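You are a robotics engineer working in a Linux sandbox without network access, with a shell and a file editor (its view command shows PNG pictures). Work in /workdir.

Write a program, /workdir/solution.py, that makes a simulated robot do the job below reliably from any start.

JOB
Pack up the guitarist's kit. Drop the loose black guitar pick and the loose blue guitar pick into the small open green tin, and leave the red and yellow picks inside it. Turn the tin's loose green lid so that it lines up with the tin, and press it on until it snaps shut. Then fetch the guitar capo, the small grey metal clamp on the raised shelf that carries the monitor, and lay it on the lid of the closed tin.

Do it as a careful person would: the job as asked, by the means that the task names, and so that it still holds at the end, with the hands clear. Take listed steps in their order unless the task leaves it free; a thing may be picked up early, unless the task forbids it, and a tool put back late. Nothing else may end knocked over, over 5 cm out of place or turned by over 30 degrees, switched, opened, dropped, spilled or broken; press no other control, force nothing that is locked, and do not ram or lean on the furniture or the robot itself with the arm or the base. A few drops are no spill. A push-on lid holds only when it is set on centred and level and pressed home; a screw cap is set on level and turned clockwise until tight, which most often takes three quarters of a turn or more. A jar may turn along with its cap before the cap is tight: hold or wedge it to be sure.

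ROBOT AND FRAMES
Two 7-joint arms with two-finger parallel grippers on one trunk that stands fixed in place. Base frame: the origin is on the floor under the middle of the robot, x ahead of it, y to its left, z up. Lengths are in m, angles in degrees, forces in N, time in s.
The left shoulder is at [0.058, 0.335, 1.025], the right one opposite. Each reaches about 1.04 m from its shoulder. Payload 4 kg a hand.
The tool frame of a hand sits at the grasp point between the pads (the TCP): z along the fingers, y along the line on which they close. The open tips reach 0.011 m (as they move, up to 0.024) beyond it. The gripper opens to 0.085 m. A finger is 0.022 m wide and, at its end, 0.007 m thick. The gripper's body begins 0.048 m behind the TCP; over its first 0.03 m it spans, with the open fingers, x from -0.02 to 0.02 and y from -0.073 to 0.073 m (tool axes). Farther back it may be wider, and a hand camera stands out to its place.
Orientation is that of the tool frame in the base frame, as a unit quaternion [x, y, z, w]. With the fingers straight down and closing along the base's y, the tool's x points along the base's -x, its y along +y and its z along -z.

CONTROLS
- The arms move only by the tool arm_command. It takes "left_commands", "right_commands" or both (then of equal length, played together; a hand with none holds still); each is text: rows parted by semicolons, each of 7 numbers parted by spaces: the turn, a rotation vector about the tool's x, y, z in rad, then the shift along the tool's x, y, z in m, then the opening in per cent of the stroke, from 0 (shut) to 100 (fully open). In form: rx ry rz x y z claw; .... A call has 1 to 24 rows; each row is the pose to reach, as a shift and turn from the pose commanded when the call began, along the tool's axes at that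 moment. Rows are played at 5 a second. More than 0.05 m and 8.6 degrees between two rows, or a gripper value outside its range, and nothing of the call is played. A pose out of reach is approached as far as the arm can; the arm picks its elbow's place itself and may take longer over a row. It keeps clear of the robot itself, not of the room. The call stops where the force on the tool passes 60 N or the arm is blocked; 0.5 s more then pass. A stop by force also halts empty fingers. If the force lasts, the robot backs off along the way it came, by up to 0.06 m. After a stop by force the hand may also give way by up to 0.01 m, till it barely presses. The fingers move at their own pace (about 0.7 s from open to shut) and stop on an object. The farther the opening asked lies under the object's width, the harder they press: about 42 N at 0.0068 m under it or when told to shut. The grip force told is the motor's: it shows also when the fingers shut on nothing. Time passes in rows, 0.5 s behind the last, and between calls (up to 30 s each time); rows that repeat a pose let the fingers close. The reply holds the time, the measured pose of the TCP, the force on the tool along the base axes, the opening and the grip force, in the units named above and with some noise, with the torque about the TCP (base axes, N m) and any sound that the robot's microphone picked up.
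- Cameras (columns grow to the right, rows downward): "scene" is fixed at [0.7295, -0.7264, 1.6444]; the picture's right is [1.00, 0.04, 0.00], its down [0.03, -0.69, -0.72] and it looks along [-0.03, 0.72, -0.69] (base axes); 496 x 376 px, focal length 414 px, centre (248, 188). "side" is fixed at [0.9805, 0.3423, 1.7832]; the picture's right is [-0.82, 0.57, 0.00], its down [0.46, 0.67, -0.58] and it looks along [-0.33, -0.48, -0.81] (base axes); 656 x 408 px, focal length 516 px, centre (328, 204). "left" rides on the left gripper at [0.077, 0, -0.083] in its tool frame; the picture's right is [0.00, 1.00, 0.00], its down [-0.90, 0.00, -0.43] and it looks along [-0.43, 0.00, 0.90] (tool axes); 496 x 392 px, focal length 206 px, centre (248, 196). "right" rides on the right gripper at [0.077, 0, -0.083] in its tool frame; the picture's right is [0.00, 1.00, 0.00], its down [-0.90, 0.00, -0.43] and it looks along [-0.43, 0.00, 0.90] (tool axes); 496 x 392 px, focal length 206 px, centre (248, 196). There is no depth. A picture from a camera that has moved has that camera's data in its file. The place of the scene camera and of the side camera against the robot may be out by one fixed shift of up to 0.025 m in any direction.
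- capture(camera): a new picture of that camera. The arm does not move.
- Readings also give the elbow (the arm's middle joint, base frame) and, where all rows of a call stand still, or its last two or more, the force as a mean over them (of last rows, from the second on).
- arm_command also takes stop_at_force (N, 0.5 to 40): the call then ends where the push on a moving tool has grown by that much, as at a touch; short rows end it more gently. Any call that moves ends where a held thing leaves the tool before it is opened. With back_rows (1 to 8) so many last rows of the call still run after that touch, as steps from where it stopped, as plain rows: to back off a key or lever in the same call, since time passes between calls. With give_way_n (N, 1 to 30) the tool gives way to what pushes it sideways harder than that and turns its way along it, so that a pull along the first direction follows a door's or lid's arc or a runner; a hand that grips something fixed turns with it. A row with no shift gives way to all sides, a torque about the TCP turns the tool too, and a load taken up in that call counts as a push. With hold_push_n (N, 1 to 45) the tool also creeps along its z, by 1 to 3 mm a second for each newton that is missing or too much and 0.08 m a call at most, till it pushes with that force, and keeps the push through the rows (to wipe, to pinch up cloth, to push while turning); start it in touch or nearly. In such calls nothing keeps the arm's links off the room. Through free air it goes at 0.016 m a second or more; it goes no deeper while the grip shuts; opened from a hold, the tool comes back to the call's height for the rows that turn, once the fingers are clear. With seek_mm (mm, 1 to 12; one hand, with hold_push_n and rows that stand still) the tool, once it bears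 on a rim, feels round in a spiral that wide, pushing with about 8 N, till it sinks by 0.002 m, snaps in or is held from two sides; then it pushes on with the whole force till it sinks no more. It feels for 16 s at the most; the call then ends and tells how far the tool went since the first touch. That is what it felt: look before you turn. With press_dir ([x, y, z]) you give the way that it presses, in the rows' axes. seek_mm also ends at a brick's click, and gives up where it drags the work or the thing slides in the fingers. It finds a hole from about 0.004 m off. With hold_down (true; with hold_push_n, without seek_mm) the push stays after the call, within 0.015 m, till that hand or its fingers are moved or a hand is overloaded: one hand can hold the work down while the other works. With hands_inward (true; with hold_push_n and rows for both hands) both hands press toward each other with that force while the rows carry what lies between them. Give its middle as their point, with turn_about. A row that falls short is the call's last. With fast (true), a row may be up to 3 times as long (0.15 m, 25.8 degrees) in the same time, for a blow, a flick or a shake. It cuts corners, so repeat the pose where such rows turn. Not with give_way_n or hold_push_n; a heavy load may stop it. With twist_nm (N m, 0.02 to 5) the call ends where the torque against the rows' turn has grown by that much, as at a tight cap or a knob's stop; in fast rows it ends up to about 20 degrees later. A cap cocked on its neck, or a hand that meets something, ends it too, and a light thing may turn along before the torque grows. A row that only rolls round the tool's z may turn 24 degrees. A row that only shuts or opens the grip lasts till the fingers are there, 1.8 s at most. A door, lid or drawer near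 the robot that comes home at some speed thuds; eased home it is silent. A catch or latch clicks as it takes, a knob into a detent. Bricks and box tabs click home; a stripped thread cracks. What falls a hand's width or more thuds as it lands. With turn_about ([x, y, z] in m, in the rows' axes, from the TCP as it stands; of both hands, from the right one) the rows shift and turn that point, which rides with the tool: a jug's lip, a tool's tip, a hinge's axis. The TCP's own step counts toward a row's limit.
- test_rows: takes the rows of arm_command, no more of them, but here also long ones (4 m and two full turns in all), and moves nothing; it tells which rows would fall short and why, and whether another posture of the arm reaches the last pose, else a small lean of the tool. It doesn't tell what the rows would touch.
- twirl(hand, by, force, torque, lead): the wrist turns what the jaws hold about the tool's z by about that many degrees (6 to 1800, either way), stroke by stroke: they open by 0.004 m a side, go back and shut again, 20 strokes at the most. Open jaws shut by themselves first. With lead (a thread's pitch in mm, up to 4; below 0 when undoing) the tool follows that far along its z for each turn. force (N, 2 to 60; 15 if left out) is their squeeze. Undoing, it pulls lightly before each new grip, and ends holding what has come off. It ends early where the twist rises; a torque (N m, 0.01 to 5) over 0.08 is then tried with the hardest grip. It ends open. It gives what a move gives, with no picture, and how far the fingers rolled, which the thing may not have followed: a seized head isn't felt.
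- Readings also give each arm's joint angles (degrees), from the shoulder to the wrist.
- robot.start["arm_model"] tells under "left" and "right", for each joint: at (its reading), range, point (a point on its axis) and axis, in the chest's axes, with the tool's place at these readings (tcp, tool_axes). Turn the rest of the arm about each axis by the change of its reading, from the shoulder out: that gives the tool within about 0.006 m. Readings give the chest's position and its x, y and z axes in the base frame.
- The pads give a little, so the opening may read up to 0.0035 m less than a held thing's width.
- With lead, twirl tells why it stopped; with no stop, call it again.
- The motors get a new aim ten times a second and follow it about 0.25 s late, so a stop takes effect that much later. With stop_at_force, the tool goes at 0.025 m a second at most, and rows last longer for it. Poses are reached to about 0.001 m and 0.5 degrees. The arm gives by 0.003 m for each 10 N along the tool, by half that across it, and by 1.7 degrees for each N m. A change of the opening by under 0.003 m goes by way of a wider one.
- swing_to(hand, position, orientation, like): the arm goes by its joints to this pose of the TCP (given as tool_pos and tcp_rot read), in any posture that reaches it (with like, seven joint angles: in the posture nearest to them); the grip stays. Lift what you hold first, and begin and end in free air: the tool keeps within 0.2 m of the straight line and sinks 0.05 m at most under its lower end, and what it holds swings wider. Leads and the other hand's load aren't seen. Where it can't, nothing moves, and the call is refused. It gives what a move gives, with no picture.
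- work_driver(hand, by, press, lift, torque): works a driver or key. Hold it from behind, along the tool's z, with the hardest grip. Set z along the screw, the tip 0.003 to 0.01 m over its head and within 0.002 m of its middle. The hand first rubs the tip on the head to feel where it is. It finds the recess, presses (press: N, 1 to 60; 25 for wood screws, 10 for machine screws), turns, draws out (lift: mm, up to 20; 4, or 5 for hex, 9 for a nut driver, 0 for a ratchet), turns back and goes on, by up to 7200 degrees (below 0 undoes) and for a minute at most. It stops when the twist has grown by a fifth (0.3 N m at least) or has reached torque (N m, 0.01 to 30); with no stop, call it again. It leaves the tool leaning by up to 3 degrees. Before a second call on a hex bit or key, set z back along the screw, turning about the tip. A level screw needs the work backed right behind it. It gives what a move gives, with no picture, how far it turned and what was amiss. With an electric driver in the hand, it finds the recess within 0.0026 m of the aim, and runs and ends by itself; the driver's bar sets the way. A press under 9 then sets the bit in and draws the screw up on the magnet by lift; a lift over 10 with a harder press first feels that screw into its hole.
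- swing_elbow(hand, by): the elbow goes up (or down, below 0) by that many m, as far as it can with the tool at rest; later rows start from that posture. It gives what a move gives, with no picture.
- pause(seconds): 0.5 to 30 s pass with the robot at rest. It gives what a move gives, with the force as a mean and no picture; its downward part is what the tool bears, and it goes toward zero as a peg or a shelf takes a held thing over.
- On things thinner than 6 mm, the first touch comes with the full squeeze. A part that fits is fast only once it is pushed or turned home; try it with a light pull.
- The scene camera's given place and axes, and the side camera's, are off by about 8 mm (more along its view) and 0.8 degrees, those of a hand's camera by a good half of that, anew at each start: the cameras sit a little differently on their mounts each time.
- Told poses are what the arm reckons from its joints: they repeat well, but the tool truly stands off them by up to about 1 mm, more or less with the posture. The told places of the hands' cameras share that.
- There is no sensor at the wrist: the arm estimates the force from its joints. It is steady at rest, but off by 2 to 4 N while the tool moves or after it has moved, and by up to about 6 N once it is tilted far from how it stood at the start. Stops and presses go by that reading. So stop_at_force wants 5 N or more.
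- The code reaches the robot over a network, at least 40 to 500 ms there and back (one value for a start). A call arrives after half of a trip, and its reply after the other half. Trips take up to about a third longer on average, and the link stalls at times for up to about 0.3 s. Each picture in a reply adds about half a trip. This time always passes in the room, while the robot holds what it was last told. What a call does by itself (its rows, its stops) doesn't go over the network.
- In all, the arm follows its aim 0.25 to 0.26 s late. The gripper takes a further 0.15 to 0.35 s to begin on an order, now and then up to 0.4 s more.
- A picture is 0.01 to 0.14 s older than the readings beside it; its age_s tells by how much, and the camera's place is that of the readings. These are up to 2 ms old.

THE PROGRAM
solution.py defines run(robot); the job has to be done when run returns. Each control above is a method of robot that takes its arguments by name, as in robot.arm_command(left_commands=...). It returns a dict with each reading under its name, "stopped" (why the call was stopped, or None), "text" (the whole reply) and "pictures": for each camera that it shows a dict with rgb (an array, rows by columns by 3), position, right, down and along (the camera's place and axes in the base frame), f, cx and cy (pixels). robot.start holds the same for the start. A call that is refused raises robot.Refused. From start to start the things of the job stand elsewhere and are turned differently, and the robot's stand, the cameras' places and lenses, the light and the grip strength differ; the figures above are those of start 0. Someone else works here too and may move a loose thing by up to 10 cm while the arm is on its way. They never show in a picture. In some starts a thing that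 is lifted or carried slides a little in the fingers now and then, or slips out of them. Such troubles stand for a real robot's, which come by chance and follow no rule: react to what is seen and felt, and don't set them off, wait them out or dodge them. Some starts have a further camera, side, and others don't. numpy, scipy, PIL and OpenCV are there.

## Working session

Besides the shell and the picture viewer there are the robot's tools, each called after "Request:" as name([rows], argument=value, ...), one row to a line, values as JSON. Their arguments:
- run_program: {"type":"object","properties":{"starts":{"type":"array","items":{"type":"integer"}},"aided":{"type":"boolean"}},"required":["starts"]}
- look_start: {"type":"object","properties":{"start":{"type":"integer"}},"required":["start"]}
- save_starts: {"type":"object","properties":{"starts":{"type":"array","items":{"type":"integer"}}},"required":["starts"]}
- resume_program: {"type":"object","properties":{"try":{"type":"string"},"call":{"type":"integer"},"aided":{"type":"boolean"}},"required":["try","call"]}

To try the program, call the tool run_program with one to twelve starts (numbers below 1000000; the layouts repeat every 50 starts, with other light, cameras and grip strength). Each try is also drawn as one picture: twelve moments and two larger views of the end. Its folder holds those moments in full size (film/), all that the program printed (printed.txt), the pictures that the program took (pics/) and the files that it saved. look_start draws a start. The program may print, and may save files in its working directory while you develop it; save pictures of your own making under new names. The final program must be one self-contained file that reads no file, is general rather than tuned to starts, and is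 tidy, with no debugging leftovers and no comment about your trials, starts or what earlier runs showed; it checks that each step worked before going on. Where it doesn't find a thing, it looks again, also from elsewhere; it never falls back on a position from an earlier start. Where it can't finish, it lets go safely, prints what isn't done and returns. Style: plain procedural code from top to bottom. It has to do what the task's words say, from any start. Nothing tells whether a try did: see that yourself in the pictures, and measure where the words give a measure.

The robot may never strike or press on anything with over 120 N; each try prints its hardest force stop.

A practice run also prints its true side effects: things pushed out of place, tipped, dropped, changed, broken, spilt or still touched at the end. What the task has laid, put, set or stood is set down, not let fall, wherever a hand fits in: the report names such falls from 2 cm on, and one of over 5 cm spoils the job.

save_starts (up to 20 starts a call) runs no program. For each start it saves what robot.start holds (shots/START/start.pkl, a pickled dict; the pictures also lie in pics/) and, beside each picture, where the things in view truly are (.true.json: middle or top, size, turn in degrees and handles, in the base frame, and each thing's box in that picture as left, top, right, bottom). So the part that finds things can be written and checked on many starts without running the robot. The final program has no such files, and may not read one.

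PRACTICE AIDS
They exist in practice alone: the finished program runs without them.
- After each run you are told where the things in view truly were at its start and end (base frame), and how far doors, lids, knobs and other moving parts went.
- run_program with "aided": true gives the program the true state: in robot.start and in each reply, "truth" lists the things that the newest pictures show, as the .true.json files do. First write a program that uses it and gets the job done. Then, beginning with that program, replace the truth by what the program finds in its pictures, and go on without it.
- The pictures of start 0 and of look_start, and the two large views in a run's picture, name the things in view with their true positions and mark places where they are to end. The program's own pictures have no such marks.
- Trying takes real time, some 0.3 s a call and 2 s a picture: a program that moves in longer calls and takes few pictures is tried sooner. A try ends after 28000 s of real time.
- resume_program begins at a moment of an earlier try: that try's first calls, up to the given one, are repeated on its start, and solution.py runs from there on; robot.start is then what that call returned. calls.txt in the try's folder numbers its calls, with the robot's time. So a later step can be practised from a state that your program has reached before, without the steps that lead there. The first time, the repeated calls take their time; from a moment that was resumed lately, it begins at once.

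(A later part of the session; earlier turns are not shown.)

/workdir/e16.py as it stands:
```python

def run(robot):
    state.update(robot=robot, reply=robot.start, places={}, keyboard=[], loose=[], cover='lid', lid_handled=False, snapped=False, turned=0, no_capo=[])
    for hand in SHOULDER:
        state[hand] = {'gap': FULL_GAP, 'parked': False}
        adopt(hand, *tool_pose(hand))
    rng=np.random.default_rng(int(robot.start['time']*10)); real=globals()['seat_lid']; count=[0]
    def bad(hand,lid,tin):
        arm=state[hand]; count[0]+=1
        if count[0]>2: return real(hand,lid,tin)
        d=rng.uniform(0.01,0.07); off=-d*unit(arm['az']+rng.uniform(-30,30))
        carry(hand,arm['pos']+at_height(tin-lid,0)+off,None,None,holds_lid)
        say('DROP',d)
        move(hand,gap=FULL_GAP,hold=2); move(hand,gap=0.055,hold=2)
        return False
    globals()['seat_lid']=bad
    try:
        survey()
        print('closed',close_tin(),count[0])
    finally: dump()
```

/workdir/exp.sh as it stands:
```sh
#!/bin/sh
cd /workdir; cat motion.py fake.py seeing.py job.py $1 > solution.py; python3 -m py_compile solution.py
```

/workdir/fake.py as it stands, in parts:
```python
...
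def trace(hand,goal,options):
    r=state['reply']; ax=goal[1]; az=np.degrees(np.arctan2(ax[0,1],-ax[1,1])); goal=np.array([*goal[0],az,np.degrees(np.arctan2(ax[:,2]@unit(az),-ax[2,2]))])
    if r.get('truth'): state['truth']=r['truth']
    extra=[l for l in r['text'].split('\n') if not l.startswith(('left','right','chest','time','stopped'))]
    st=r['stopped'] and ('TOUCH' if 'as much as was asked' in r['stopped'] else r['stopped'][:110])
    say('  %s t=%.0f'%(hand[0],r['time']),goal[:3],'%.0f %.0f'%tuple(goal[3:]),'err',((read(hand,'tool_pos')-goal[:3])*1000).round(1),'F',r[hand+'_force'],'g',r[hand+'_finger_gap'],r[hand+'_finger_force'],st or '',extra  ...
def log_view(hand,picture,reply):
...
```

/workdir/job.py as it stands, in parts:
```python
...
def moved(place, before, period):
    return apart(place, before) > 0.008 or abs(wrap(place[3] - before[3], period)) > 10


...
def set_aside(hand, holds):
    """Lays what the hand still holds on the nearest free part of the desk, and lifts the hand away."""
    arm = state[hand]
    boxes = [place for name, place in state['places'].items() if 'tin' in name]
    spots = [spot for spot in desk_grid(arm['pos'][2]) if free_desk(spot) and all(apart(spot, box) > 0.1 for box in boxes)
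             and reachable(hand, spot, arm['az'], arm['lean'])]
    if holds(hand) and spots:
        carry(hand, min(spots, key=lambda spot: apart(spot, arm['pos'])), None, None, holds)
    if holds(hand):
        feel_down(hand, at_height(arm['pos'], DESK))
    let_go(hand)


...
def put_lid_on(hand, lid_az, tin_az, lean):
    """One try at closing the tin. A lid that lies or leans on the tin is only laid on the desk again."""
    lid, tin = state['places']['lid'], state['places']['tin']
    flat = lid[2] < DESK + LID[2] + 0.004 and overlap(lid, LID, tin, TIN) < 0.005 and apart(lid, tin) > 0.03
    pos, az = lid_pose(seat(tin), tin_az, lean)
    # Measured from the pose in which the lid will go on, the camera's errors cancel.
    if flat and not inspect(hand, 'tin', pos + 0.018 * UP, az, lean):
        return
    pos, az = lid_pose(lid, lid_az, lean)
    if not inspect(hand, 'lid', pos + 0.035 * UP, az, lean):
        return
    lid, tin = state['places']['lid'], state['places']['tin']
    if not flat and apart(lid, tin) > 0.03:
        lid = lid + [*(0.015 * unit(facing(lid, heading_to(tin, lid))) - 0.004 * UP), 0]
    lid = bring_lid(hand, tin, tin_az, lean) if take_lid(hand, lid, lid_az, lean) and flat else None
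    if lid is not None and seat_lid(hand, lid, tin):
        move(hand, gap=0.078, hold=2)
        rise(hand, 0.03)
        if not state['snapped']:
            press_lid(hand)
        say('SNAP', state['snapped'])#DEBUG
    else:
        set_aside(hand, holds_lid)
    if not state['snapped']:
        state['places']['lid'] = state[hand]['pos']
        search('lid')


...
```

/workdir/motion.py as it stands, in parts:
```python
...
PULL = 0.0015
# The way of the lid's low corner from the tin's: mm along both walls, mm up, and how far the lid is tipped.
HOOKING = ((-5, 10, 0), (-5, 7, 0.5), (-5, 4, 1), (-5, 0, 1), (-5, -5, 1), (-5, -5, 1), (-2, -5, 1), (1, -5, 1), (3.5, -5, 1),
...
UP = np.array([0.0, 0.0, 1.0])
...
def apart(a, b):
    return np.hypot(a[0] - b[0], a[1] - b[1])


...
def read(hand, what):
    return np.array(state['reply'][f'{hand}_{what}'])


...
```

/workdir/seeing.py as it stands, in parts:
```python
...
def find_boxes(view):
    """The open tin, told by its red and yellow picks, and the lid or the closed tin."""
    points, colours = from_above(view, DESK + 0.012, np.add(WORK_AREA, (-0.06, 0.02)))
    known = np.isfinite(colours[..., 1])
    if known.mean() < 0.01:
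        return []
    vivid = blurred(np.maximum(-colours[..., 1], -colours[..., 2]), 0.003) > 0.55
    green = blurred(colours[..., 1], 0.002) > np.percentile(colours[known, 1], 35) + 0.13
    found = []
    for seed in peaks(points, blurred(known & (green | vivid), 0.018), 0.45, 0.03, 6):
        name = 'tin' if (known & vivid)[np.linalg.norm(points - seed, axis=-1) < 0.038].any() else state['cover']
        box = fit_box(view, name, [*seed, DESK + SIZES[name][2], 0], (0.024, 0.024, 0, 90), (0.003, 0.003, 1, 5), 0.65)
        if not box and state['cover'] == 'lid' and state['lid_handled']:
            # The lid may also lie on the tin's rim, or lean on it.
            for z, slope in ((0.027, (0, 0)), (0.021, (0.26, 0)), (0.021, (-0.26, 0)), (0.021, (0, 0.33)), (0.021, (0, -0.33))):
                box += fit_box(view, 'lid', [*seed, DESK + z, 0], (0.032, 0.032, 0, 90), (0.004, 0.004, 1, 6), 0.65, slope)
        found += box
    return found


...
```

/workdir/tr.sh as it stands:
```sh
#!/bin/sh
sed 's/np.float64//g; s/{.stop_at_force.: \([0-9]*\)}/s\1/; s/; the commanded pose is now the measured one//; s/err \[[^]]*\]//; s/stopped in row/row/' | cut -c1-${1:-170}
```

```bash
cd /workdir; for f in runs/02[34]*/trace.txt; do grep -B1 ASTRAY $f | grep -v "ASTRAY\|^--" | sed "s|^|${f:5:11}|" | cut -c1-130; done
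```

```text
023_start60  l t=515 [0.5668 0.0181 0.9167] 7 13 err [ -1.2   0.5 -18.4] F [1.5, -1.2, -0.8] g 0.0 24.9   
024_start10  r t=176 [0.7589 0.0369 0.9159] 84 43 err [ -0.7   0.3 -22.8] F [-1.1, 1.7, 1.7] g 0.0 34.4   
024_start69  l t=152 [0.5827 0.0366 0.9168] -87 12 err [ -0.7   0.6 -16.1] F [1.4, -1.8, 0.5] g 0.0 29.0   
024_start70  l t=191 [0.7596 0.1052 0.917 ] -71 18 err [ -1.7   0.5 -25. ] F [-0.7, 1.7, -2.2] g 0.0 16.8   
024_start72  r t=153 [ 0.6831 -0.0169  0.9169] 57 28 err [ -1.4  -0.8 -18.8] F [-1.2, -1.3, -0.2] g 0.0 26.9   
024_start73  l t=315 [0.7912 0.1835 0.9172] -55 18 err [ -1.4  -0.1 -22.9] F [0.0, -0.1, -1.2] g 0.0 32.1   
024_start74  l t=250 [ 0.7032 -0.0256  0.9169] -97 33 err [ -0.7   0.4 -21. ] F [-2.2, 1.3, -1.8] g 0.0 18.5   
024_start75  l t=178 [0.5643 0.0263 0.917 ] 18 12 err [ -1.2   0.4 -15.2] F [0.0, -1.0, 1.4] g 0.0 26.5   
024_start76  l t=167 [0.7059 0.0138 0.9168] 17 12 err [ -1.3   0.6 -22.3] F [-0.1, -0.1, -1.2] g 0.0 19.0   
024_start79  l t=145 [0.6111 0.0798 0.9165] -3 13 err [ -0.7   0.9 -17.2] F [0.4, -0.4, 0.3] g 0.0 27.5   
024_start80  l t=211 [0.6208 0.0214 0.9181] -74 13 err [ -2.8   2.1 -27.1] F [2.4, 0.7, 1.0] g 0.0 19.0   
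024_start80  l t=316 [0.6231 0.0237 0.9183] -73 13 err [ -3.    1.2 -29.7] F [3.7, 1.0, -0.3] g 0.0 18.2   
024_start81  r t=183 [ 0.4299 -0.0563  0.8781] 20 55 err [22.   3.7  1.9] F [0.3, 1.3, 3.4] g 0.074 30.1   
```

```bash
cd /workdir; python3 - <<'E'
s=open('fake.py').read()
s=s.replace("if k!='press_dir'} or '')","if k!='press_dir'} or '','J',[round(a) for a in r[hand+'_joint angles']])")
open('fake.py','w').write(s)
s=open('job.py').read()
s=s.replace("- 0.004 * UP), 0]","- 0.008 * UP), 0]")
s=s.replace("all(apart(spot, box) > 0.1 for box in boxes)","all(apart(spot, box) > 0.125 for box in boxes)")
s=s.replace("return apart(place, before) > 0.008 or abs(","return apart(place, before) > 0.008 or abs(place[2] - before[2]) > 0.01 or abs(")
open('job.py','w').write(s)
s=open('seeing.py').read()
s=s.replace('''            # The lid may also lie on the tin's rim, or lean on it.
            for z, slope in ((0.027, (0, 0)), (0.021, (0.26, 0)), (0.021, (-0.26, 0)), (0.021, (0, 0.33)), (0.021, (0, -0.33))):
''','''            for z, slope in LID_RESTS:
''')
open('seeing.py','w').write(s)
s=open('motion.py').read()
s=s.replace("# The way of the lid's low corner",'''# How a lid that was let go may rest (height, slopes along and across it): beside the tin, on its rim, or leaning on it.
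LID_RESTS = ((0.008, (0, 0)), (0.027, (0, 0)), (0.021, (0.26, 0)), (0.021, (-0.26, 0)), (0.021, (0, 0.33)), (0.021, (0, -0.33)))
# The way of the lid's low corner''')
open('motion.py','w').write(s)
E
./exp.sh e16.py
```

```text
(no output)
```

Request:
resume_program(try="024_start79", call=59, aided=true)

```text
start 79: the program ran to its end; ended at 465 s after 191 calls; force stops 0; side effects: none; picture: runs/043_start79/film.png
truly, at the start (base frame, m): guitar pick middle [0.516, 0.038, 0.821], turned -156.0 degrees; pick tin middle [0.602, 0.082, 0.83], turned 87.0 degrees; guitar pick middle [0.831, 0.098, 0.821], turned 140.0 degrees; guitar capo middle [0.988, -0.308, 0.987], turned -93.0 degrees; tin lid middle [0.63, 0.2, 0.824], turned -90.0 degrees; guitar pick middle [0.583, 0.085, 0.825], turned 177.0 degrees; guitar pick middle [0.619, 0.083, 0.825], turned 177.0 degrees
truly, at the end (base frame, m): guitar pick middle [0.602, 0.084, 0.825], turned -142.0 degrees; pick tin middle [0.602, 0.084, 0.83], turned 88.0 degrees; guitar pick middle [0.603, 0.084, 0.827], turned 154.0 degrees; guitar capo middle [0.988, -0.308, 0.987], turned -93.0 degrees; tin lid middle [0.563, -0.049, 0.824], turned -87.0 degrees; guitar pick middle [0.583, 0.086, 0.825], turned 178.0 degrees; guitar pick middle [0.619, 0.085, 0.825], turned 178.0 degrees; ctrl key middle [0.71, -0.128, 0.827], slid to -0.0 (shut 0.0, open 0.002); fn key middle [0.71, -0.154, 0.827], slid to -0.0 (shut 0.0, open 0.002); shift key middle [0.728, -0.135, 0.827], slid to -0.0 (shut 0.0, open 0.002); alt key middle [0.71, -0.177, 0.827], slid to -0.0 (shut 0.0, open 0.002); letter z key middle [0.728, -0.165, 0.827], slid to -0.0 (shut 0.0, open 0.002); caps key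 middle [0.747, -0.131, 0.827], slid to -0.0 (shut 0.0, open 0.002); letter x key middle [0.728, -0.183, 0.827], slid to -0.0 (shut 0.0, open 0.002); letter a key middle [0.747, -0.156, 0.827], slid to -0.0 (shut 0.0, open 0.002); letter c key middle [0.728, -0.202, 0.827], slid to -0.0 (shut 0.0, open 0.002)
truly, parts that move: ctrl key slides from 0 (shut) to 2 (open) mm: -0 at the start, -0 to -0 on the way, -0 at the end; shift key slides from 0 (shut) to 2 (open) mm: -0 at the start, -0 to -0 on the way, -0 at the end; caps key slides from 0 (shut) to 2 (open) mm: -0 at the start, -0 to -0 on the way, -0 at the end; fn key slides from 0 (shut) to 2 (open) mm: -0 at the start, -0 to -0 on the way, -0 at the end; tab key slides from 0 (shut) to 2 (open) mm: -0 at the start, -0 to -0 on the way, -0 at the end; grave key slides from 0 (shut) to 2 (open) mm: -0 at the start, -0 to -0 on the way, -0 at the end; letter z key slides from 0 (shut) to 2 (open) mm: -0 at the start, -0 to -0 on the way, -0 at the end; letter a key slides from 0 (shut) to 2 (open) mm: -0 at the start, -0 to -0 on the way, -0 at the end
closed False 2
```

Request:
resume_program(try="024_start72", call=48, aided=true)

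```text
start 72: the program ran to its end; ended at 380 s after 123 calls; force stops 0; side effects: none; picture: runs/044_start72/film.png
truly, at the start (base frame, m): guitar pick middle [0.532, 0.124, 0.821], turned 70.0 degrees; pick tin middle [0.671, -0.014, 0.83], turned -31.0 degrees; guitar pick middle [0.592, 0.11, 0.821], turned -160.0 degrees; guitar capo middle [0.988, -0.308, 0.987], turned -93.0 degrees; tin lid middle [0.63, 0.2, 0.824], turned -90.0 degrees
truly, at the end (base frame, m): guitar pick middle [0.678, -0.016, 0.825], turned 25.0 degrees; pick tin middle [0.676, -0.018, 0.83], turned -34.0 degrees; guitar pick middle [0.678, -0.016, 0.826], turned -154.0 degrees; guitar capo middle [0.988, -0.308, 0.987], turned -93.0 degrees; tin lid middle [0.659, -0.032, 0.842], turned -34.0 degrees; guitar pick middle [0.668, -0.033, 0.825], turned 56.0 degrees; guitar pick middle [0.688, -0.003, 0.825], turned 56.0 degrees; ctrl key middle [0.71, -0.128, 0.827], slid to -0.0 (shut 0.0, open 0.002); fn key middle [0.71, -0.154, 0.827], slid to -0.0 (shut 0.0, open 0.002); shift key middle [0.728, -0.135, 0.827], slid to -0.0 (shut 0.0, open 0.002); alt key middle [0.71, -0.177, 0.827], slid to -0.0 (shut 0.0, open 0.002); letter z key middle [0.728, -0.165, 0.827], slid to -0.0 (shut 0.0, open 0.002); caps key middle [0.747, -0.131, 0.827], slid to -0.0 (shut 0.0, open 0.002); letter x key middle [0.728, -0.183, 0.827], slid to -0.0 (shut 0.0, open 0.002); letter a key middle [0.747, -0.156, 0.827], slid to -0.0 (shut 0.0, open 0.002); letter c key middle [0.728, -0.202, 0.827], slid to -0.0 (shut 0.0, open 0.002)
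truly, parts that move: ctrl key slides from 0 (shut) to 2 (open) mm: -0 at the start, -0 to -0 on the way, -0 at the end; shift key slides from 0 (shut) to 2 (open) mm: -0 at the start, -0 to -0 on the way, -0 at the end; caps key slides from 0 (shut) to 2 (open) mm: -0 at the start, -0 to -0 on the way, -0 at the end; tab key slides from 0 (shut) to 2 (open) mm: -0 at the start, -0 to -0 on the way, -0 at the end; fn key slides from 0 (shut) to 2 (open) mm: -0 at the start, -0 to -0 on the way, -0 at the end; grave key slides from 0 (shut) to 2 (open) mm: -0 at the start, -0 to -0 on the way, -0 at the end; letter a key slides from 0 (shut) to 2 (open) mm: -0 at the start, -0 to -0 on the way, -0 at the end; letter z key slides from 0 (shut) to 2 (open) mm: -0 at the start, -0 to -0 on the way, -0 at the end
closed False 2
```

```bash
cd /workdir; cat > tj.sh <<'E'
#!/bin/sh
grep "^  $2 t=" runs/$1/trace.txt | sed 's/ err.* J / /' | awk -v n=${3:-1} 'NR%n==0'
E
chmod +x tj.sh; ./tj.sh 043_start79 l 2 | head -42; echo; ./tj.sh 044_start72 r 8; sed -n '/DROP/,$p' runs/044_start72/trace.txt | grep -E "DROP|LID|SEARCH|saw|SNAP|NUDGE" | sed 's/np.float64//g' | ./tr.sh 120 | sed -n '1,40p'
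```

```text
  l t=113 [0.58  0.27  0.955] 0 25 [32, 21, 31, 107, -17, 31, 8]
  l t=120 [0.4  0.46 1.1 ] 0 15 [14, -5, 37, 102, -3, 68, 24]
  l t=140 [0.6032 0.0859 0.8719] -2 12 [39, 42, 22, 83, -14, 47, -13]
  l t=143 [0.628  0.1987 0.89  ] 0 12 [27, 38, 21, 85, -14, 48, -4]
  l t=146 [0.6295 0.1995 0.8549] 0 12 [26, 41, 20, 87, -15, 43, -3]
  l t=150 [0.6295 0.1995 0.8399] 0 12 [26, 42, 19, 88, -15, 41, -3]
  l t=153 [0.5311 0.0883 0.8739] -3 12 [45, 34, 23, 97, -12, 41, -16]
  l t=157 [0.5508 0.0968 0.8739] -3 12 [42, 36, 22, 94, -12, 42, -14]
  l t=160 [0.5508 0.0968 0.8739] -3 12 [42, 36, 22, 94, -12, 42, -14]
  l t=163 [0.52  0.12  0.955] -30 20 [32, 20, 12, 105, -11, 37, 16]
  l t=166 [0.5421 0.0955 0.8749] -7 12 [41, 34, 20, 96, -11, 40, -12]
  l t=173 [0.5278 0.0977 0.8599] -6 12 [43, 34, 21, 100, -13, 37, -11]
  l t=177 [0.5278 0.0977 0.8449] -6 12 [42, 36, 20, 101, -13, 35, -11]
  l t=180 [0.54   0.22   0.8739] -6 12 [26, 29, 18, 106, -13, 35, 4]
  l t=184 [0.5396 0.2199 0.8442] -6 12 [25, 32, 16, 107, -14, 31, 6]
  l t=187 [0.47  0.27  0.955] -0 25 [38, 7, 28, 125, 3, 24, -13]
  l t=192 [0.6    0.0841 0.8719] -2 12 [38, 41, 20, 83, -11, 47, -16]
  l t=198 [0.555  0.2172 0.89  ] -6 12 [25, 29, 16, 102, -10, 39, 1]
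  l t=202 [0.5562 0.2169 0.8549] -6 12 [24, 32, 15, 104, -12, 33, 2]
  l t=205 [0.5562 0.2169 0.8399] -6 12 [24, 34, 14, 104, -12, 31, 3]
  l t=209 [0.5165 0.0869 0.8739] -2 12 [46, 33, 22, 99, -10, 39, -20]
  l t=213 [0.5701 0.0769 0.8739] -2 12 [42, 38, 20, 88, -11, 44, -18]
  l t=216 [0.5701 0.0769 0.8739] -2 12 [42, 38, 20, 88, -11, 44, -18]
  l t=219 [0.52  0.12  0.955] -30 20 [30, 19, 9, 105, -9, 37, 14]
  l t=224 [0.5561 0.0718 0.889 ] 3 42 [76, 40, 50, 116, -10, 4, -36]
  l t=231 [0.5404 0.0704 0.846 ] 4 42 [76, 45, 47, 119, -13, -3, -38]
  l t=234 [0.5404 0.0704 0.875 ] 4 42 [79, 42, 51, 118, -12, 2, -37]
  l t=239 [ 0.54 -0.05  0.82] 4 42 [86, 54, 53, 101, -18, 16, -45]
  l t=241 [ 0.5412 -0.0503  0.89  ] 4 42 [88, 50, 56, 99, -15, 22, -44]
  l t=247 [0.4  0.46 1.1 ] 0 15 [78, -34, 62, 103, 35, 80, -18]
  l t=261 [0.6033 0.0851 0.8719] -2 12 [175, -52, 123, 84, 57, 63, -62]
  l t=267 [ 0.5631 -0.0487  0.89  ] 3 12 [175, -69, 93, 80, 80, 88, -75]
  l t=273 [ 0.5614 -0.0496  0.8549] 4 12 [176, -68, 94, 80, 79, 87, -75]
  l t=275 [0.5917 0.0441 0.8901] 0 12 [175, -68, 94, 81, 79, 86, -76]
  l t=279 [0.4  0.46 1.1 ] 0 15 [97, -54, 51, 102, 52, 100, -40]
  l t=292 [0.6033 0.0851 0.8719] -2 12 [170, -64, 102, 84, 74, 77, -70]
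  l t=298 [ 0.5631 -0.0487  0.89  ] 3 12 [175, -68, 94, 80, 80, 87, -75]
  l t=303 [ 0.5616 -0.0499  0.8549] 4 12 [176, -68, 94, 80, 80, 87, -75]
  l t=305 [0.5915 0.0428 0.8893] 0 12 [175, -68, 94, 81, 80, 86, -76]
  l t=309 [0.4  0.46 1.1 ] 0 15 [97, -54, 51, 103, 52, 100, -40]
  l t=321 [0.6034 0.0855 0.8719] -2 12 [170, -64, 103, 84, 73, 76, -69]
  l t=326 [ 0.5632 -0.0486  0.89  ] 3 12 [175, -68, 94, 80, 79, 86, -75]

  r t=146 [ 0.6752 -0.0219  0.89  ] 56 27 [-6, 57, -56, 73, 42, 46, 8]
  r t=164 [ 0.6236 -0.0563  0.8751] 56 27 [-8, 49, -46, 89, 32, 33, 13]
  r t=187 [ 0.6112 -0.0715  0.8449] 53 12 [1, 52, -41, 79, 34, 51, 6]
  r t=205 [ 0.6792 -0.0197  0.89  ] 57 12 [9, 59, -40, 52, 30, 68, 17]
  r t=225 [ 0.5797 -0.0963  0.8739] 52 12 [-2, 44, -40, 87, 30, 49, 7]
  r t=243 [ 0.47  -0.03   0.955] 0 25 [35, 22, -16, 104, 37, 44, -74]
  r t=281 [ 0.6604 -0.034   0.8939] 56 12 [4, 57, -49, 60, 39, 66, 10]
  r t=327 [ 0.6597 -0.0331  0.89  ] 56 12 [3, 58, -52, 60, 41, 67, 9]
  r t=357 [ 0.6608 -0.0339  0.8939] 55 12 [3, 59, -54, 59, 43, 69, 8]
DROP 0.06367767505196587
SEARCH lid
   saw lid [ 0.6198 -0.0592  0.847  49.3125] off [-0.2 -0.2] z -4.0 turn -3.7 tilt 13
LID ('right', (49.3125), (56.25), 12)
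   saw lid [ 0.6211 -0.0592  0.841  52.5   ] off [ 1.1 -0.2] z -10.0 turn -0.5 tilt 13
SEARCH lid
   saw tin [ 0.6797 -0.0191  0.84   56.7188] off [ 3.7 -1.1] z 0.0 turn 0.7 tilt 0
   saw lid [ 0.5822 -0.0978  0.828  51.875 ] off [ 2.2 -1.8] z 1.0 turn -0.1 tilt 0
LID ('right', (51.875), (56.71875), 12)
   saw tin [ 0.6761 -0.019   0.84   55.9375] off [ 0.1 -1. ] z 0.0 turn -0.1 tilt 0
   saw lid [ 0.5802 -0.0965  0.828  51.875 ] off [ 0.2 -0.5] z 1.0 turn -0.1 tilt 0
   saw lid [ 0.6198 -0.1038  0.8595 56.1875] off [-0.2 -0.8] z -2.5 turn 0.2 tilt 0
DROP 0.016918974653332506
SEARCH lid
   saw lid [ 0.661  -0.033   0.847  55.3125] off [ 2. -1.] z -7.0 turn -0.7 tilt 8
LID ('right', (55.3125), (55.9375), 12)
SEARCH lid
   saw lid [ 0.6603 -0.0327  0.841  55.875 ] off [ 1.3 -0.7] z -13.0 turn -0.1 tilt 8
LID ('right', (55.875), (55.9375), 12)
SEARCH lid
   saw lid [ 0.6609 -0.0334  0.847  55.6875] off [ 1.9 -1.4] z -7.0 turn -0.3 tilt 8
LID ('right', (55.6875), (55.9375), 12)
SEARCH lid
   saw lid [ 0.661  -0.0334  0.847  55.5   ] off [ 2.  -1.4] z -7.0 turn -0.5 tilt 8
LID ('right', (55.5), (55.9375), 12)
SEARCH lid
   saw lid [ 0.6606 -0.033   0.847  55.6875] off [ 1.6 -1. ] z -7.0 turn -0.3 tilt 8
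LID ('right', (55.6875), (55.9375), 12)
SEARCH lid
   saw lid [ 0.6601 -0.0325  0.841  55.875 ] off [ 1.1 -0.5] z -13.0 turn -0.1 tilt 8
LID ('right', (55.875), (55.9375), 12)
SEARCH lid
   saw lid [ 0.6609 -0.0332  0.847  55.5   ] off [ 1.9 -1.2] z -7.0 turn -0.5 tilt 8
LID ('right', (55.5), (55.9375), 12)
SEARCH lid
   saw lid [ 0.6613 -0.0332  0.847  55.3125] off [ 2.3 -1.2] z -7.0 turn -0.7 tilt 8
LID ('right', (55.3125), (55.9375), 12)
SEARCH lid
   saw lid [ 0.6613 -0.0332  0.847  55.3125] off [ 2.3 -1.2] z -7.0 turn -0.7 tilt 8
LID ('right', (55.3125), (55.9375), 12)
```

```bash
cd /workdir; ls; cat build.sh exp.sh; wc -l motion.py seeing.py job.py fake.py
```

```text
__pycache__
aid.py
build.sh
cal.pkl
cal2.pkl
capo_stats.pkl
core.py
data.py
dbg.py
e1.py
e10.py
e11.py
e13.py
e14.py
e15.py
e16.py
e17.py
e2.py
e3.py
e4.py
e5.py
e6.py
e7.py
e8.py
e9.py
ev.py
exp.sh
fake.py
fakevision.py
job.py
job_024.py
job_aided.py
lib0.py
lib1.py
lib2.py
log.sh
mont.py
motion.py
motion_024.py
motion_aided.py
mounts.pkl
o1.txt
o10.txt
o2.txt
o9.txt
old_solution.py
pics
res.sh
rows.pkl
runs
seeing.py
seeing_024.py
shots
show.py
sm.py
solution.py
start0
t1.py
t10.py
t11.py
t12.py
t13.py
t14.py
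t15.py
t16.py
t17.py
t18.py
t19.py
t2.py
t20.py
t21.py
t22.py
t23.py
t24.py
t25.py
t26.py
t27.py
t28.py
t29.py
t3.py
t30.py
t4.py
t5.py
t6.py
t7.py
t8.py
t9.py
tab.py
tab2.py
tab3.py
tj.sh
tr.sh
truth.py
v
#!/bin/sh
cd /workdir
if [ "$1" = final ]; then cat motion.py seeing.py job.py | grep -v '#DEBUG$' | sed 's/#FINAL //' > solution.py
else cat motion.py fake.py seeing.py job.py > solution.py; fi
python3 -m py_compile solution.py && wc -l solution.py
#!/bin/sh
cd /workdir; cat motion.py fake.py seeing.py job.py $1 > solution.py; python3 -m py_compile solution.py
  272 motion.py
  313 seeing.py
  642 job.py
   25 fake.py
 1252 total
```

```bash
cd /workdir; cat motion.py
```

```text
"""Packs the guitarist's kit: two picks into the tin, the lid pressed on, the capo laid on top."""
import itertools

import cv2
import numpy as np
from scipy.spatial.transform import Rotation

# A thing's place is [x, y, z of its top, heading of its long axis]; metres and degrees.
DESK, SHELF = 0.82, 0.975
TIN = np.array([0.082, 0.062, 0.020])
LID = np.array([0.086, 0.066, 0.008])
BAR = np.array([0.070, 0.015, 0.016])
PICK_HEIGHT, TIN_FLOOR, CLOSED_TOP = 0.0012, DESK + 0.004, DESK + 0.022
CAPO_MIDDLE, CAPO_WIDTH = 0.0195, 0.048
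SIZES = {'tin': TIN, 'lid': LID, 'closed tin': np.array([0.086, 0.066, 0.022]), 'black': (0.024, 0.02), 'blue': (0.024, 0.02)}
KEYS, KEYBOARD_LENGTH = DESK + 0.009, 0.44
WORK_AREA, WHOLE_DESK, SHELF_AREA = ((0.502, 0.92), (-0.35, 0.55)), ((0.502, 0.96), (-0.55, 0.55)), ((0.93, 1.10), (-0.55, 0.05))
CELL = 0.0015
# Ways to pinch a pick by its rim: turn from its axis, width, middle (toward the tip, to the left).
PINCHES = ((0, 0.0254, 0, 0), (66.3, 0.021, -0.00615, -0.00115), (-66.3, 0.021, -0.00615, 0.00115))
# Tall furniture round the work area (place, length and width): the rack with the shelf, the drawer unit.
FURNITURE = [(np.array([1.125, 0, SHELF, 0]), (0.40, 2.0)), (np.array([0.975, 0.63, 0.985, 0]), (0.40, 0.50))]
# Poses from which the desk is seen (x, y, heading, lean); the first six cover all of it.
LOOKOUTS = ((0.47, 0.27, 0, 25), (0.58, 0.27, 0, 25), (0.68, 0.25, 0, 30), (0.47, -0.03, 0, 25), (0.58, -0.03, 0, 25), (0.68, -0.03, 0, 30),
            (0.50, 0.40, -20, 30), (0.52, 0.12, -30, 20), (0.68, 0.12, -15, 35), (0.52, -0.18, 25, 30), (0.70, -0.22, 15, 35),
            (0.72, -0.34, -10, 35), (0.56, -0.38, 0, 25))
LOOKOUT_HEIGHT = DESK + 0.135
SHELF_LOOKOUTS = ((0.84, -0.30), (0.87, -0.16), (0.88, -0.38))
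# How far a tin that is out of reach is pulled nearer for each degree that it is turned.
PULL = 0.0015
# How a lid that was let go may rest (height, slopes along and across it): beside the tin, on its rim, or leaning on it.
LID_RESTS = ((0.008, (0, 0)), (0.027, (0, 0)), (0.021, (0.26, 0)), (0.021, (-0.26, 0)), (0.021, (0, 0.33)), (0.021, (0, -0.33)))
# The way of the lid's low corner from the tin's: mm along both walls, mm up, and how far the lid is tipped.
HOOKING = ((-5, 10, 0), (-5, 7, 0.5), (-5, 4, 1), (-5, 0, 1), (-5, -5, 1), (-5, -5, 1), (-2, -5, 1), (1, -5, 1), (3.5, -5, 1),
           (3.7, -5, 0.8), (3.9, -5, 0.6), (4.1, -4.8, 0.4), (4.3, -4.5, 0.2), (4.5, -4.2, 0), (4.5, -4.2, 0))

SHOULDER = {'left': np.array([0.058, 0.335, 1.025]), 'right': np.array([0.058, -0.335, 1.025])}
WRIST_REACH = 0.712
FULL_GAP = 0.085
UP = np.array([0.0, 0.0, 1.0])

state = {}


# ---------------------------------------------------------------- geometry

def unit(az):
    return np.array([np.cos(np.radians(az)), np.sin(np.radians(az)), 0.0])


def wrap(angle, period=360):
    return (angle + period / 2) % period - period / 2


def apart(a, b):
    return np.hypot(a[0] - b[0], a[1] - b[1])


def at_height(place, z):
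    return np.array([place[0], place[1], z])


def heading_to(start, end):
    return np.degrees(np.arctan2(end[1] - start[1], end[0] - start[0]))


def bearing(hand, pos):
    return heading_to(SHOULDER[hand], pos)


def frame(az, lean):
    """Tool axes with the fingers leaning toward heading az, the camera on top and the jaws level."""
    z = unit(az) * np.sin(np.radians(lean)) - UP * np.cos(np.radians(lean))
    y = unit(az - 90)
    return np.column_stack([np.cross(y, z), y, z])


def tip_length(gap):
    """How far the fingertips stand out beyond the TCP; they move on an arc."""
    return np.sqrt(0.0572 ** 2 - (gap / 2 - 0.005) ** 2) - 0.0329


def toe(az, lean, gap):
    """From the TCP to the middle between the two lowest corners of the fingertips."""
    return frame(az, lean) @ [-0.011, 0, tip_length(gap)]


def reachable(hand, pos, az, lean):
    wrist = pos - 0.31 * frame(az, lean)[:, 2]
    return np.linalg.norm(wrist - SHOULDER[hand]) < WRIST_REACH and abs(wrap(az - bearing(hand, pos))) < 140


def hand_points(gap):
    """Points on the outside of fingers, gripper, camera and wrist, in the tool frame."""
    points = []
    for back, outs, half in ((0, (0, 0.008), 0.011), (0.008, (0, 0.008), 0.011), (0.017, (0, 0.015), 0.0135),
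                             (0.028, (0, 0.018), 0.0135), (0.039, (0, 0.014, 0.028), 0.02), (0.052, (0, 0.016, 0.033), 0.02)):
        points += [(x, side * (gap / 2 + out), tip_length(gap) - back) for x in (-half, 0, half) for out in outs for side in (-1, 1)]
    points += [(x, y, -0.05) for x in (-0.02, 0.02) for y in np.linspace(-0.07, 0.07, 7)]
    points += [(x, y, z) for x, z in ((0.096, -0.072), (0.108, -0.095)) for y in (-0.022, 0.022)]
    points += [(0.08, y, z) for y in (-0.045, 0.045) for z in (-0.14, -0.18)]
    points += [0.047 * unit(a) + z * UP for a in range(0, 360, 45) for z in (-0.09, -0.14, -0.19, -0.24)]
    return np.array(points)


def clearance(pos, az, lean, gap, boxes):
    """Least distance between the hand and upright boxes; negative inside one."""
    points = pos + hand_points(gap) @ frame(az, lean).T
    least = 1.0
    for place, size in boxes:
        rel = points - place[:3]
        out = np.column_stack([abs(rel @ unit(place[3])) - size[0] / 2, abs(rel @ unit(place[3] + 90)) - size[1] / 2, rel[:, 2]])
        least = min(least, (np.linalg.norm(np.maximum(out, 0), axis=1) + np.minimum(out.max(axis=1), 0)).min())
    return least


def crowding(pos, az, lean, gap, but):
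    """Cost of coming near the furniture or any known thing except the one named."""
    things = [(place, SIZES[name]) for name, place in state['places'].items() if name != but] + state['keyboard']
    return (max(0, 0.004 - clearance(pos, az, lean, gap, things)) * 1000
            + max(0, 0.015 - clearance(pos, az, lean, gap, FURNITURE)) * 200)


def outside(points, place, size):
    """How far points (x, y) lie outside a thing's footprint; negative inside."""
    rel = np.asarray(points)[..., :2] - place[:2]
    return np.maximum(abs(rel @ unit(place[3])[:2]) - size[0] / 2, abs(rel @ unit(place[3] + 90)[:2]) - size[1] / 2)


def overlap(place, size, other, other_size):
    """How far one thing's outline reaches into another's footprint; negative if they are apart."""
    edge = place[:2] + rectangle(size)[:, 0] @ np.array([unit(place[3])[:2], unit(place[3] + 90)[:2]])
    return -outside(edge, other, other_size).min()


def desk_grid(z):
    return [np.array([x, y, z]) for x in np.arange(0.54, 0.85, 0.03) for y in np.arange(-0.2, 0.42, 0.03)]


def on_keys(point, margin):
    return any(outside(point, *box) < margin for box in state['keyboard'])


def free_desk(point):
    """Whether a thing let go over this point would lie on the desk, beside the keyboard."""
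    return point[0] > WORK_AREA[0][0] + 0.015 and not on_keys(point, 0.03)


def facing(place, az):
    """The direction of a thing's long axis that is nearest to az."""
    return az + wrap(place[3] - az, 180)


def around(place, reach):
    return (place[0] - reach, place[0] + reach), (place[1] - reach, place[1] + reach)


# ---------------------------------------------------------------- arms

def read(hand, what):
    return np.array(state['reply'][f'{hand}_{what}'])


def tool_pose(hand):
    return read(hand, 'tool_pos'), Rotation.from_quat(read(hand, 'tcp_rot')).as_matrix()


def adopt(hand, pos, axes):
    """Takes this as the pose that the hand was last told."""
    az = np.degrees(np.arctan2(axes[0, 1], -axes[1, 1]))
    lean = np.degrees(np.arctan2(axes[:, 2] @ unit(az), -axes[2, 2]))
    state[hand].update(pos=pos, axes=axes, lean=lean, az=bearing(hand, pos) + wrap(az - bearing(hand, pos)))


def play(hand, poses, **options):
    """Leads a hand through poses (position, axes); tells whether it got to the last one."""
    arm = state[hand]
    for first in range(0, len(poses), 24):
        part = poses[first:first + 24]
        rows = [[*Rotation.from_matrix(arm['axes'].T @ axes).as_rotvec(), *(arm['axes'].T @ (pos - arm['pos'])),
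                 min(100, arm['gap'] / 0.000851)] for pos, axes in part]
        text = ';'.join(' '.join(f'{value:.5f}' for value in row) for row in rows)
        state['reply'] = state['robot'].arm_command(**{f'{hand}_commands': text}, **options)
        trace(hand, part[-1], options)#DEBUG
        state['snapped'] |= 'snap' in state['reply']['text']
        pos, axes = tool_pose(hand)
        astray = np.linalg.norm(pos - part[-1][0]) > 0.012 or np.linalg.norm(axes - part[-1][1]) > 0.1
        if state['reply']['stopped'] or astray or 'hold_push_n' in options:
            if astray and not state['reply']['stopped']: say('ASTRAY')#DEBUG
            adopt(hand, pos, axes)
            return False
        adopt(hand, *part[-1])
    return True


def move(hand, pos=None, az=None, lean=None, gap=None, step=0.04, hold=0, **options):
    """Goes straight to a pose, of which what is left out stays; tells whether it got there."""
    arm = state[hand]
    start = np.array([*arm['pos'], arm['az'], arm['lean']])
    goal = np.array([*(arm['pos'] if pos is None else pos), arm['az'] if az is None else az, arm['lean'] if lean is None else lean])
    goal[3] = bearing(hand, goal) + wrap(goal[3] - bearing(hand, goal))
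    arm['gap'] = arm['gap'] if gap is None else gap
    change = goal - start
    count = int(np.ceil(max(0.5, np.linalg.norm(change[:3]) / step, np.linalg.norm(change[3:]) / 7.5)))
    way = [start + change * min(1, (i + 1) / count) for i in range(count + hold)]
    return play(hand, [(pose[:3], frame(*pose[3:])) for pose in way], **options)


def aim(hand, pos):
    """The pose to command so that the hand, with its present offset, ends over pos."""
    return pos + at_height(state[hand]['pos'] - read(hand, 'tool_pos'), 0)


def rise(hand, by, **options):
    return move(hand, state[hand]['pos'] + by * UP, **options)


def lift_clear(hand, z):
    """Raises an empty hand to at least this height."""
    for _ in range(2):
        if state[hand]['pos'][2] < z - 0.002:
            move(hand, at_height(state[hand]['pos'], z))


def feel_down(hand, pos, **options):
    """Sinks slowly toward pos until it touches; returns how far above pos it ended."""
    move(hand, pos, step=0.003, stop_at_force=5, **options)
    return read(hand, 'tool_pos')[2] - pos[2]


def park(hand):
    if not state[hand]['parked']:
        lift_clear(hand, DESK + 0.08)
        move(hand, [0.40, 0.46 if hand == 'left' else -0.46, 1.10], 0, 15)
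        state[hand]['parked'] = True


def travel(hand, pos, az, lean, gap):
    """Brings an empty hand to a pose over the desk, with the other arm out of the way."""
    park('right' if hand == 'left' else 'left')
    arm = state[hand]
    arm['parked'] = False
    if apart(arm['pos'], pos) > 0.03 or abs(wrap(arm['az'] - az)) > 25:
        lift_clear(hand, DESK + 0.07)
        if pos[2] < DESK + 0.07:
            move(hand, at_height(pos, DESK + 0.07), az, lean, gap)
    move(hand, pos, az, lean, gap, hold=1)


def carry(hand, pos, az, lean, holds, step=0.025):
    """Moves a held thing to a pose, going on after a stop while it is still held; tells whether it is."""
    for _ in range(4):
        if move(hand, pos, az, lean, step=step, hold=1) or not holds(hand):
            break
    return holds(hand)


def carry_over_desk(hand, pos, az, lean, holds, avoid):
    """Carries a thing at a level, by a way round the things to avoid where the straight one crosses them."""
    arm = state[hand]
    start, options = arm['pos'], []
    for via in [(start + pos) / 2] + desk_grid(pos[2]):
        way = np.concatenate([np.linspace(start, via, 20), np.linspace(via, pos, 20)])
        lengths = np.linalg.norm(np.diff(way, axis=0), axis=1)
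        over = sum(lengths[outside(way[1:], place, size) < 0.025].sum() for place, size in avoid)
        share = lengths[:19].sum() / max(lengths.sum(), 0.001)
        turn = wrap(arm['az'] - bearing(hand, start)) * (1 - share) + wrap(az - bearing(hand, pos)) * share
        pose = via, bearing(hand, via) + turn, arm['lean'] + share * (lean - arm['lean'])
        if not options or reachable(hand, *pose):
            options.append((lengths.sum() + 8 * over + 0.02 * bool(options), pose))
    detour = min(options, key=lambda option: option[0])
    return (detour is options[0] or carry(hand, *detour[1], holds)) and carry(hand, pos, az, lean, holds)
```

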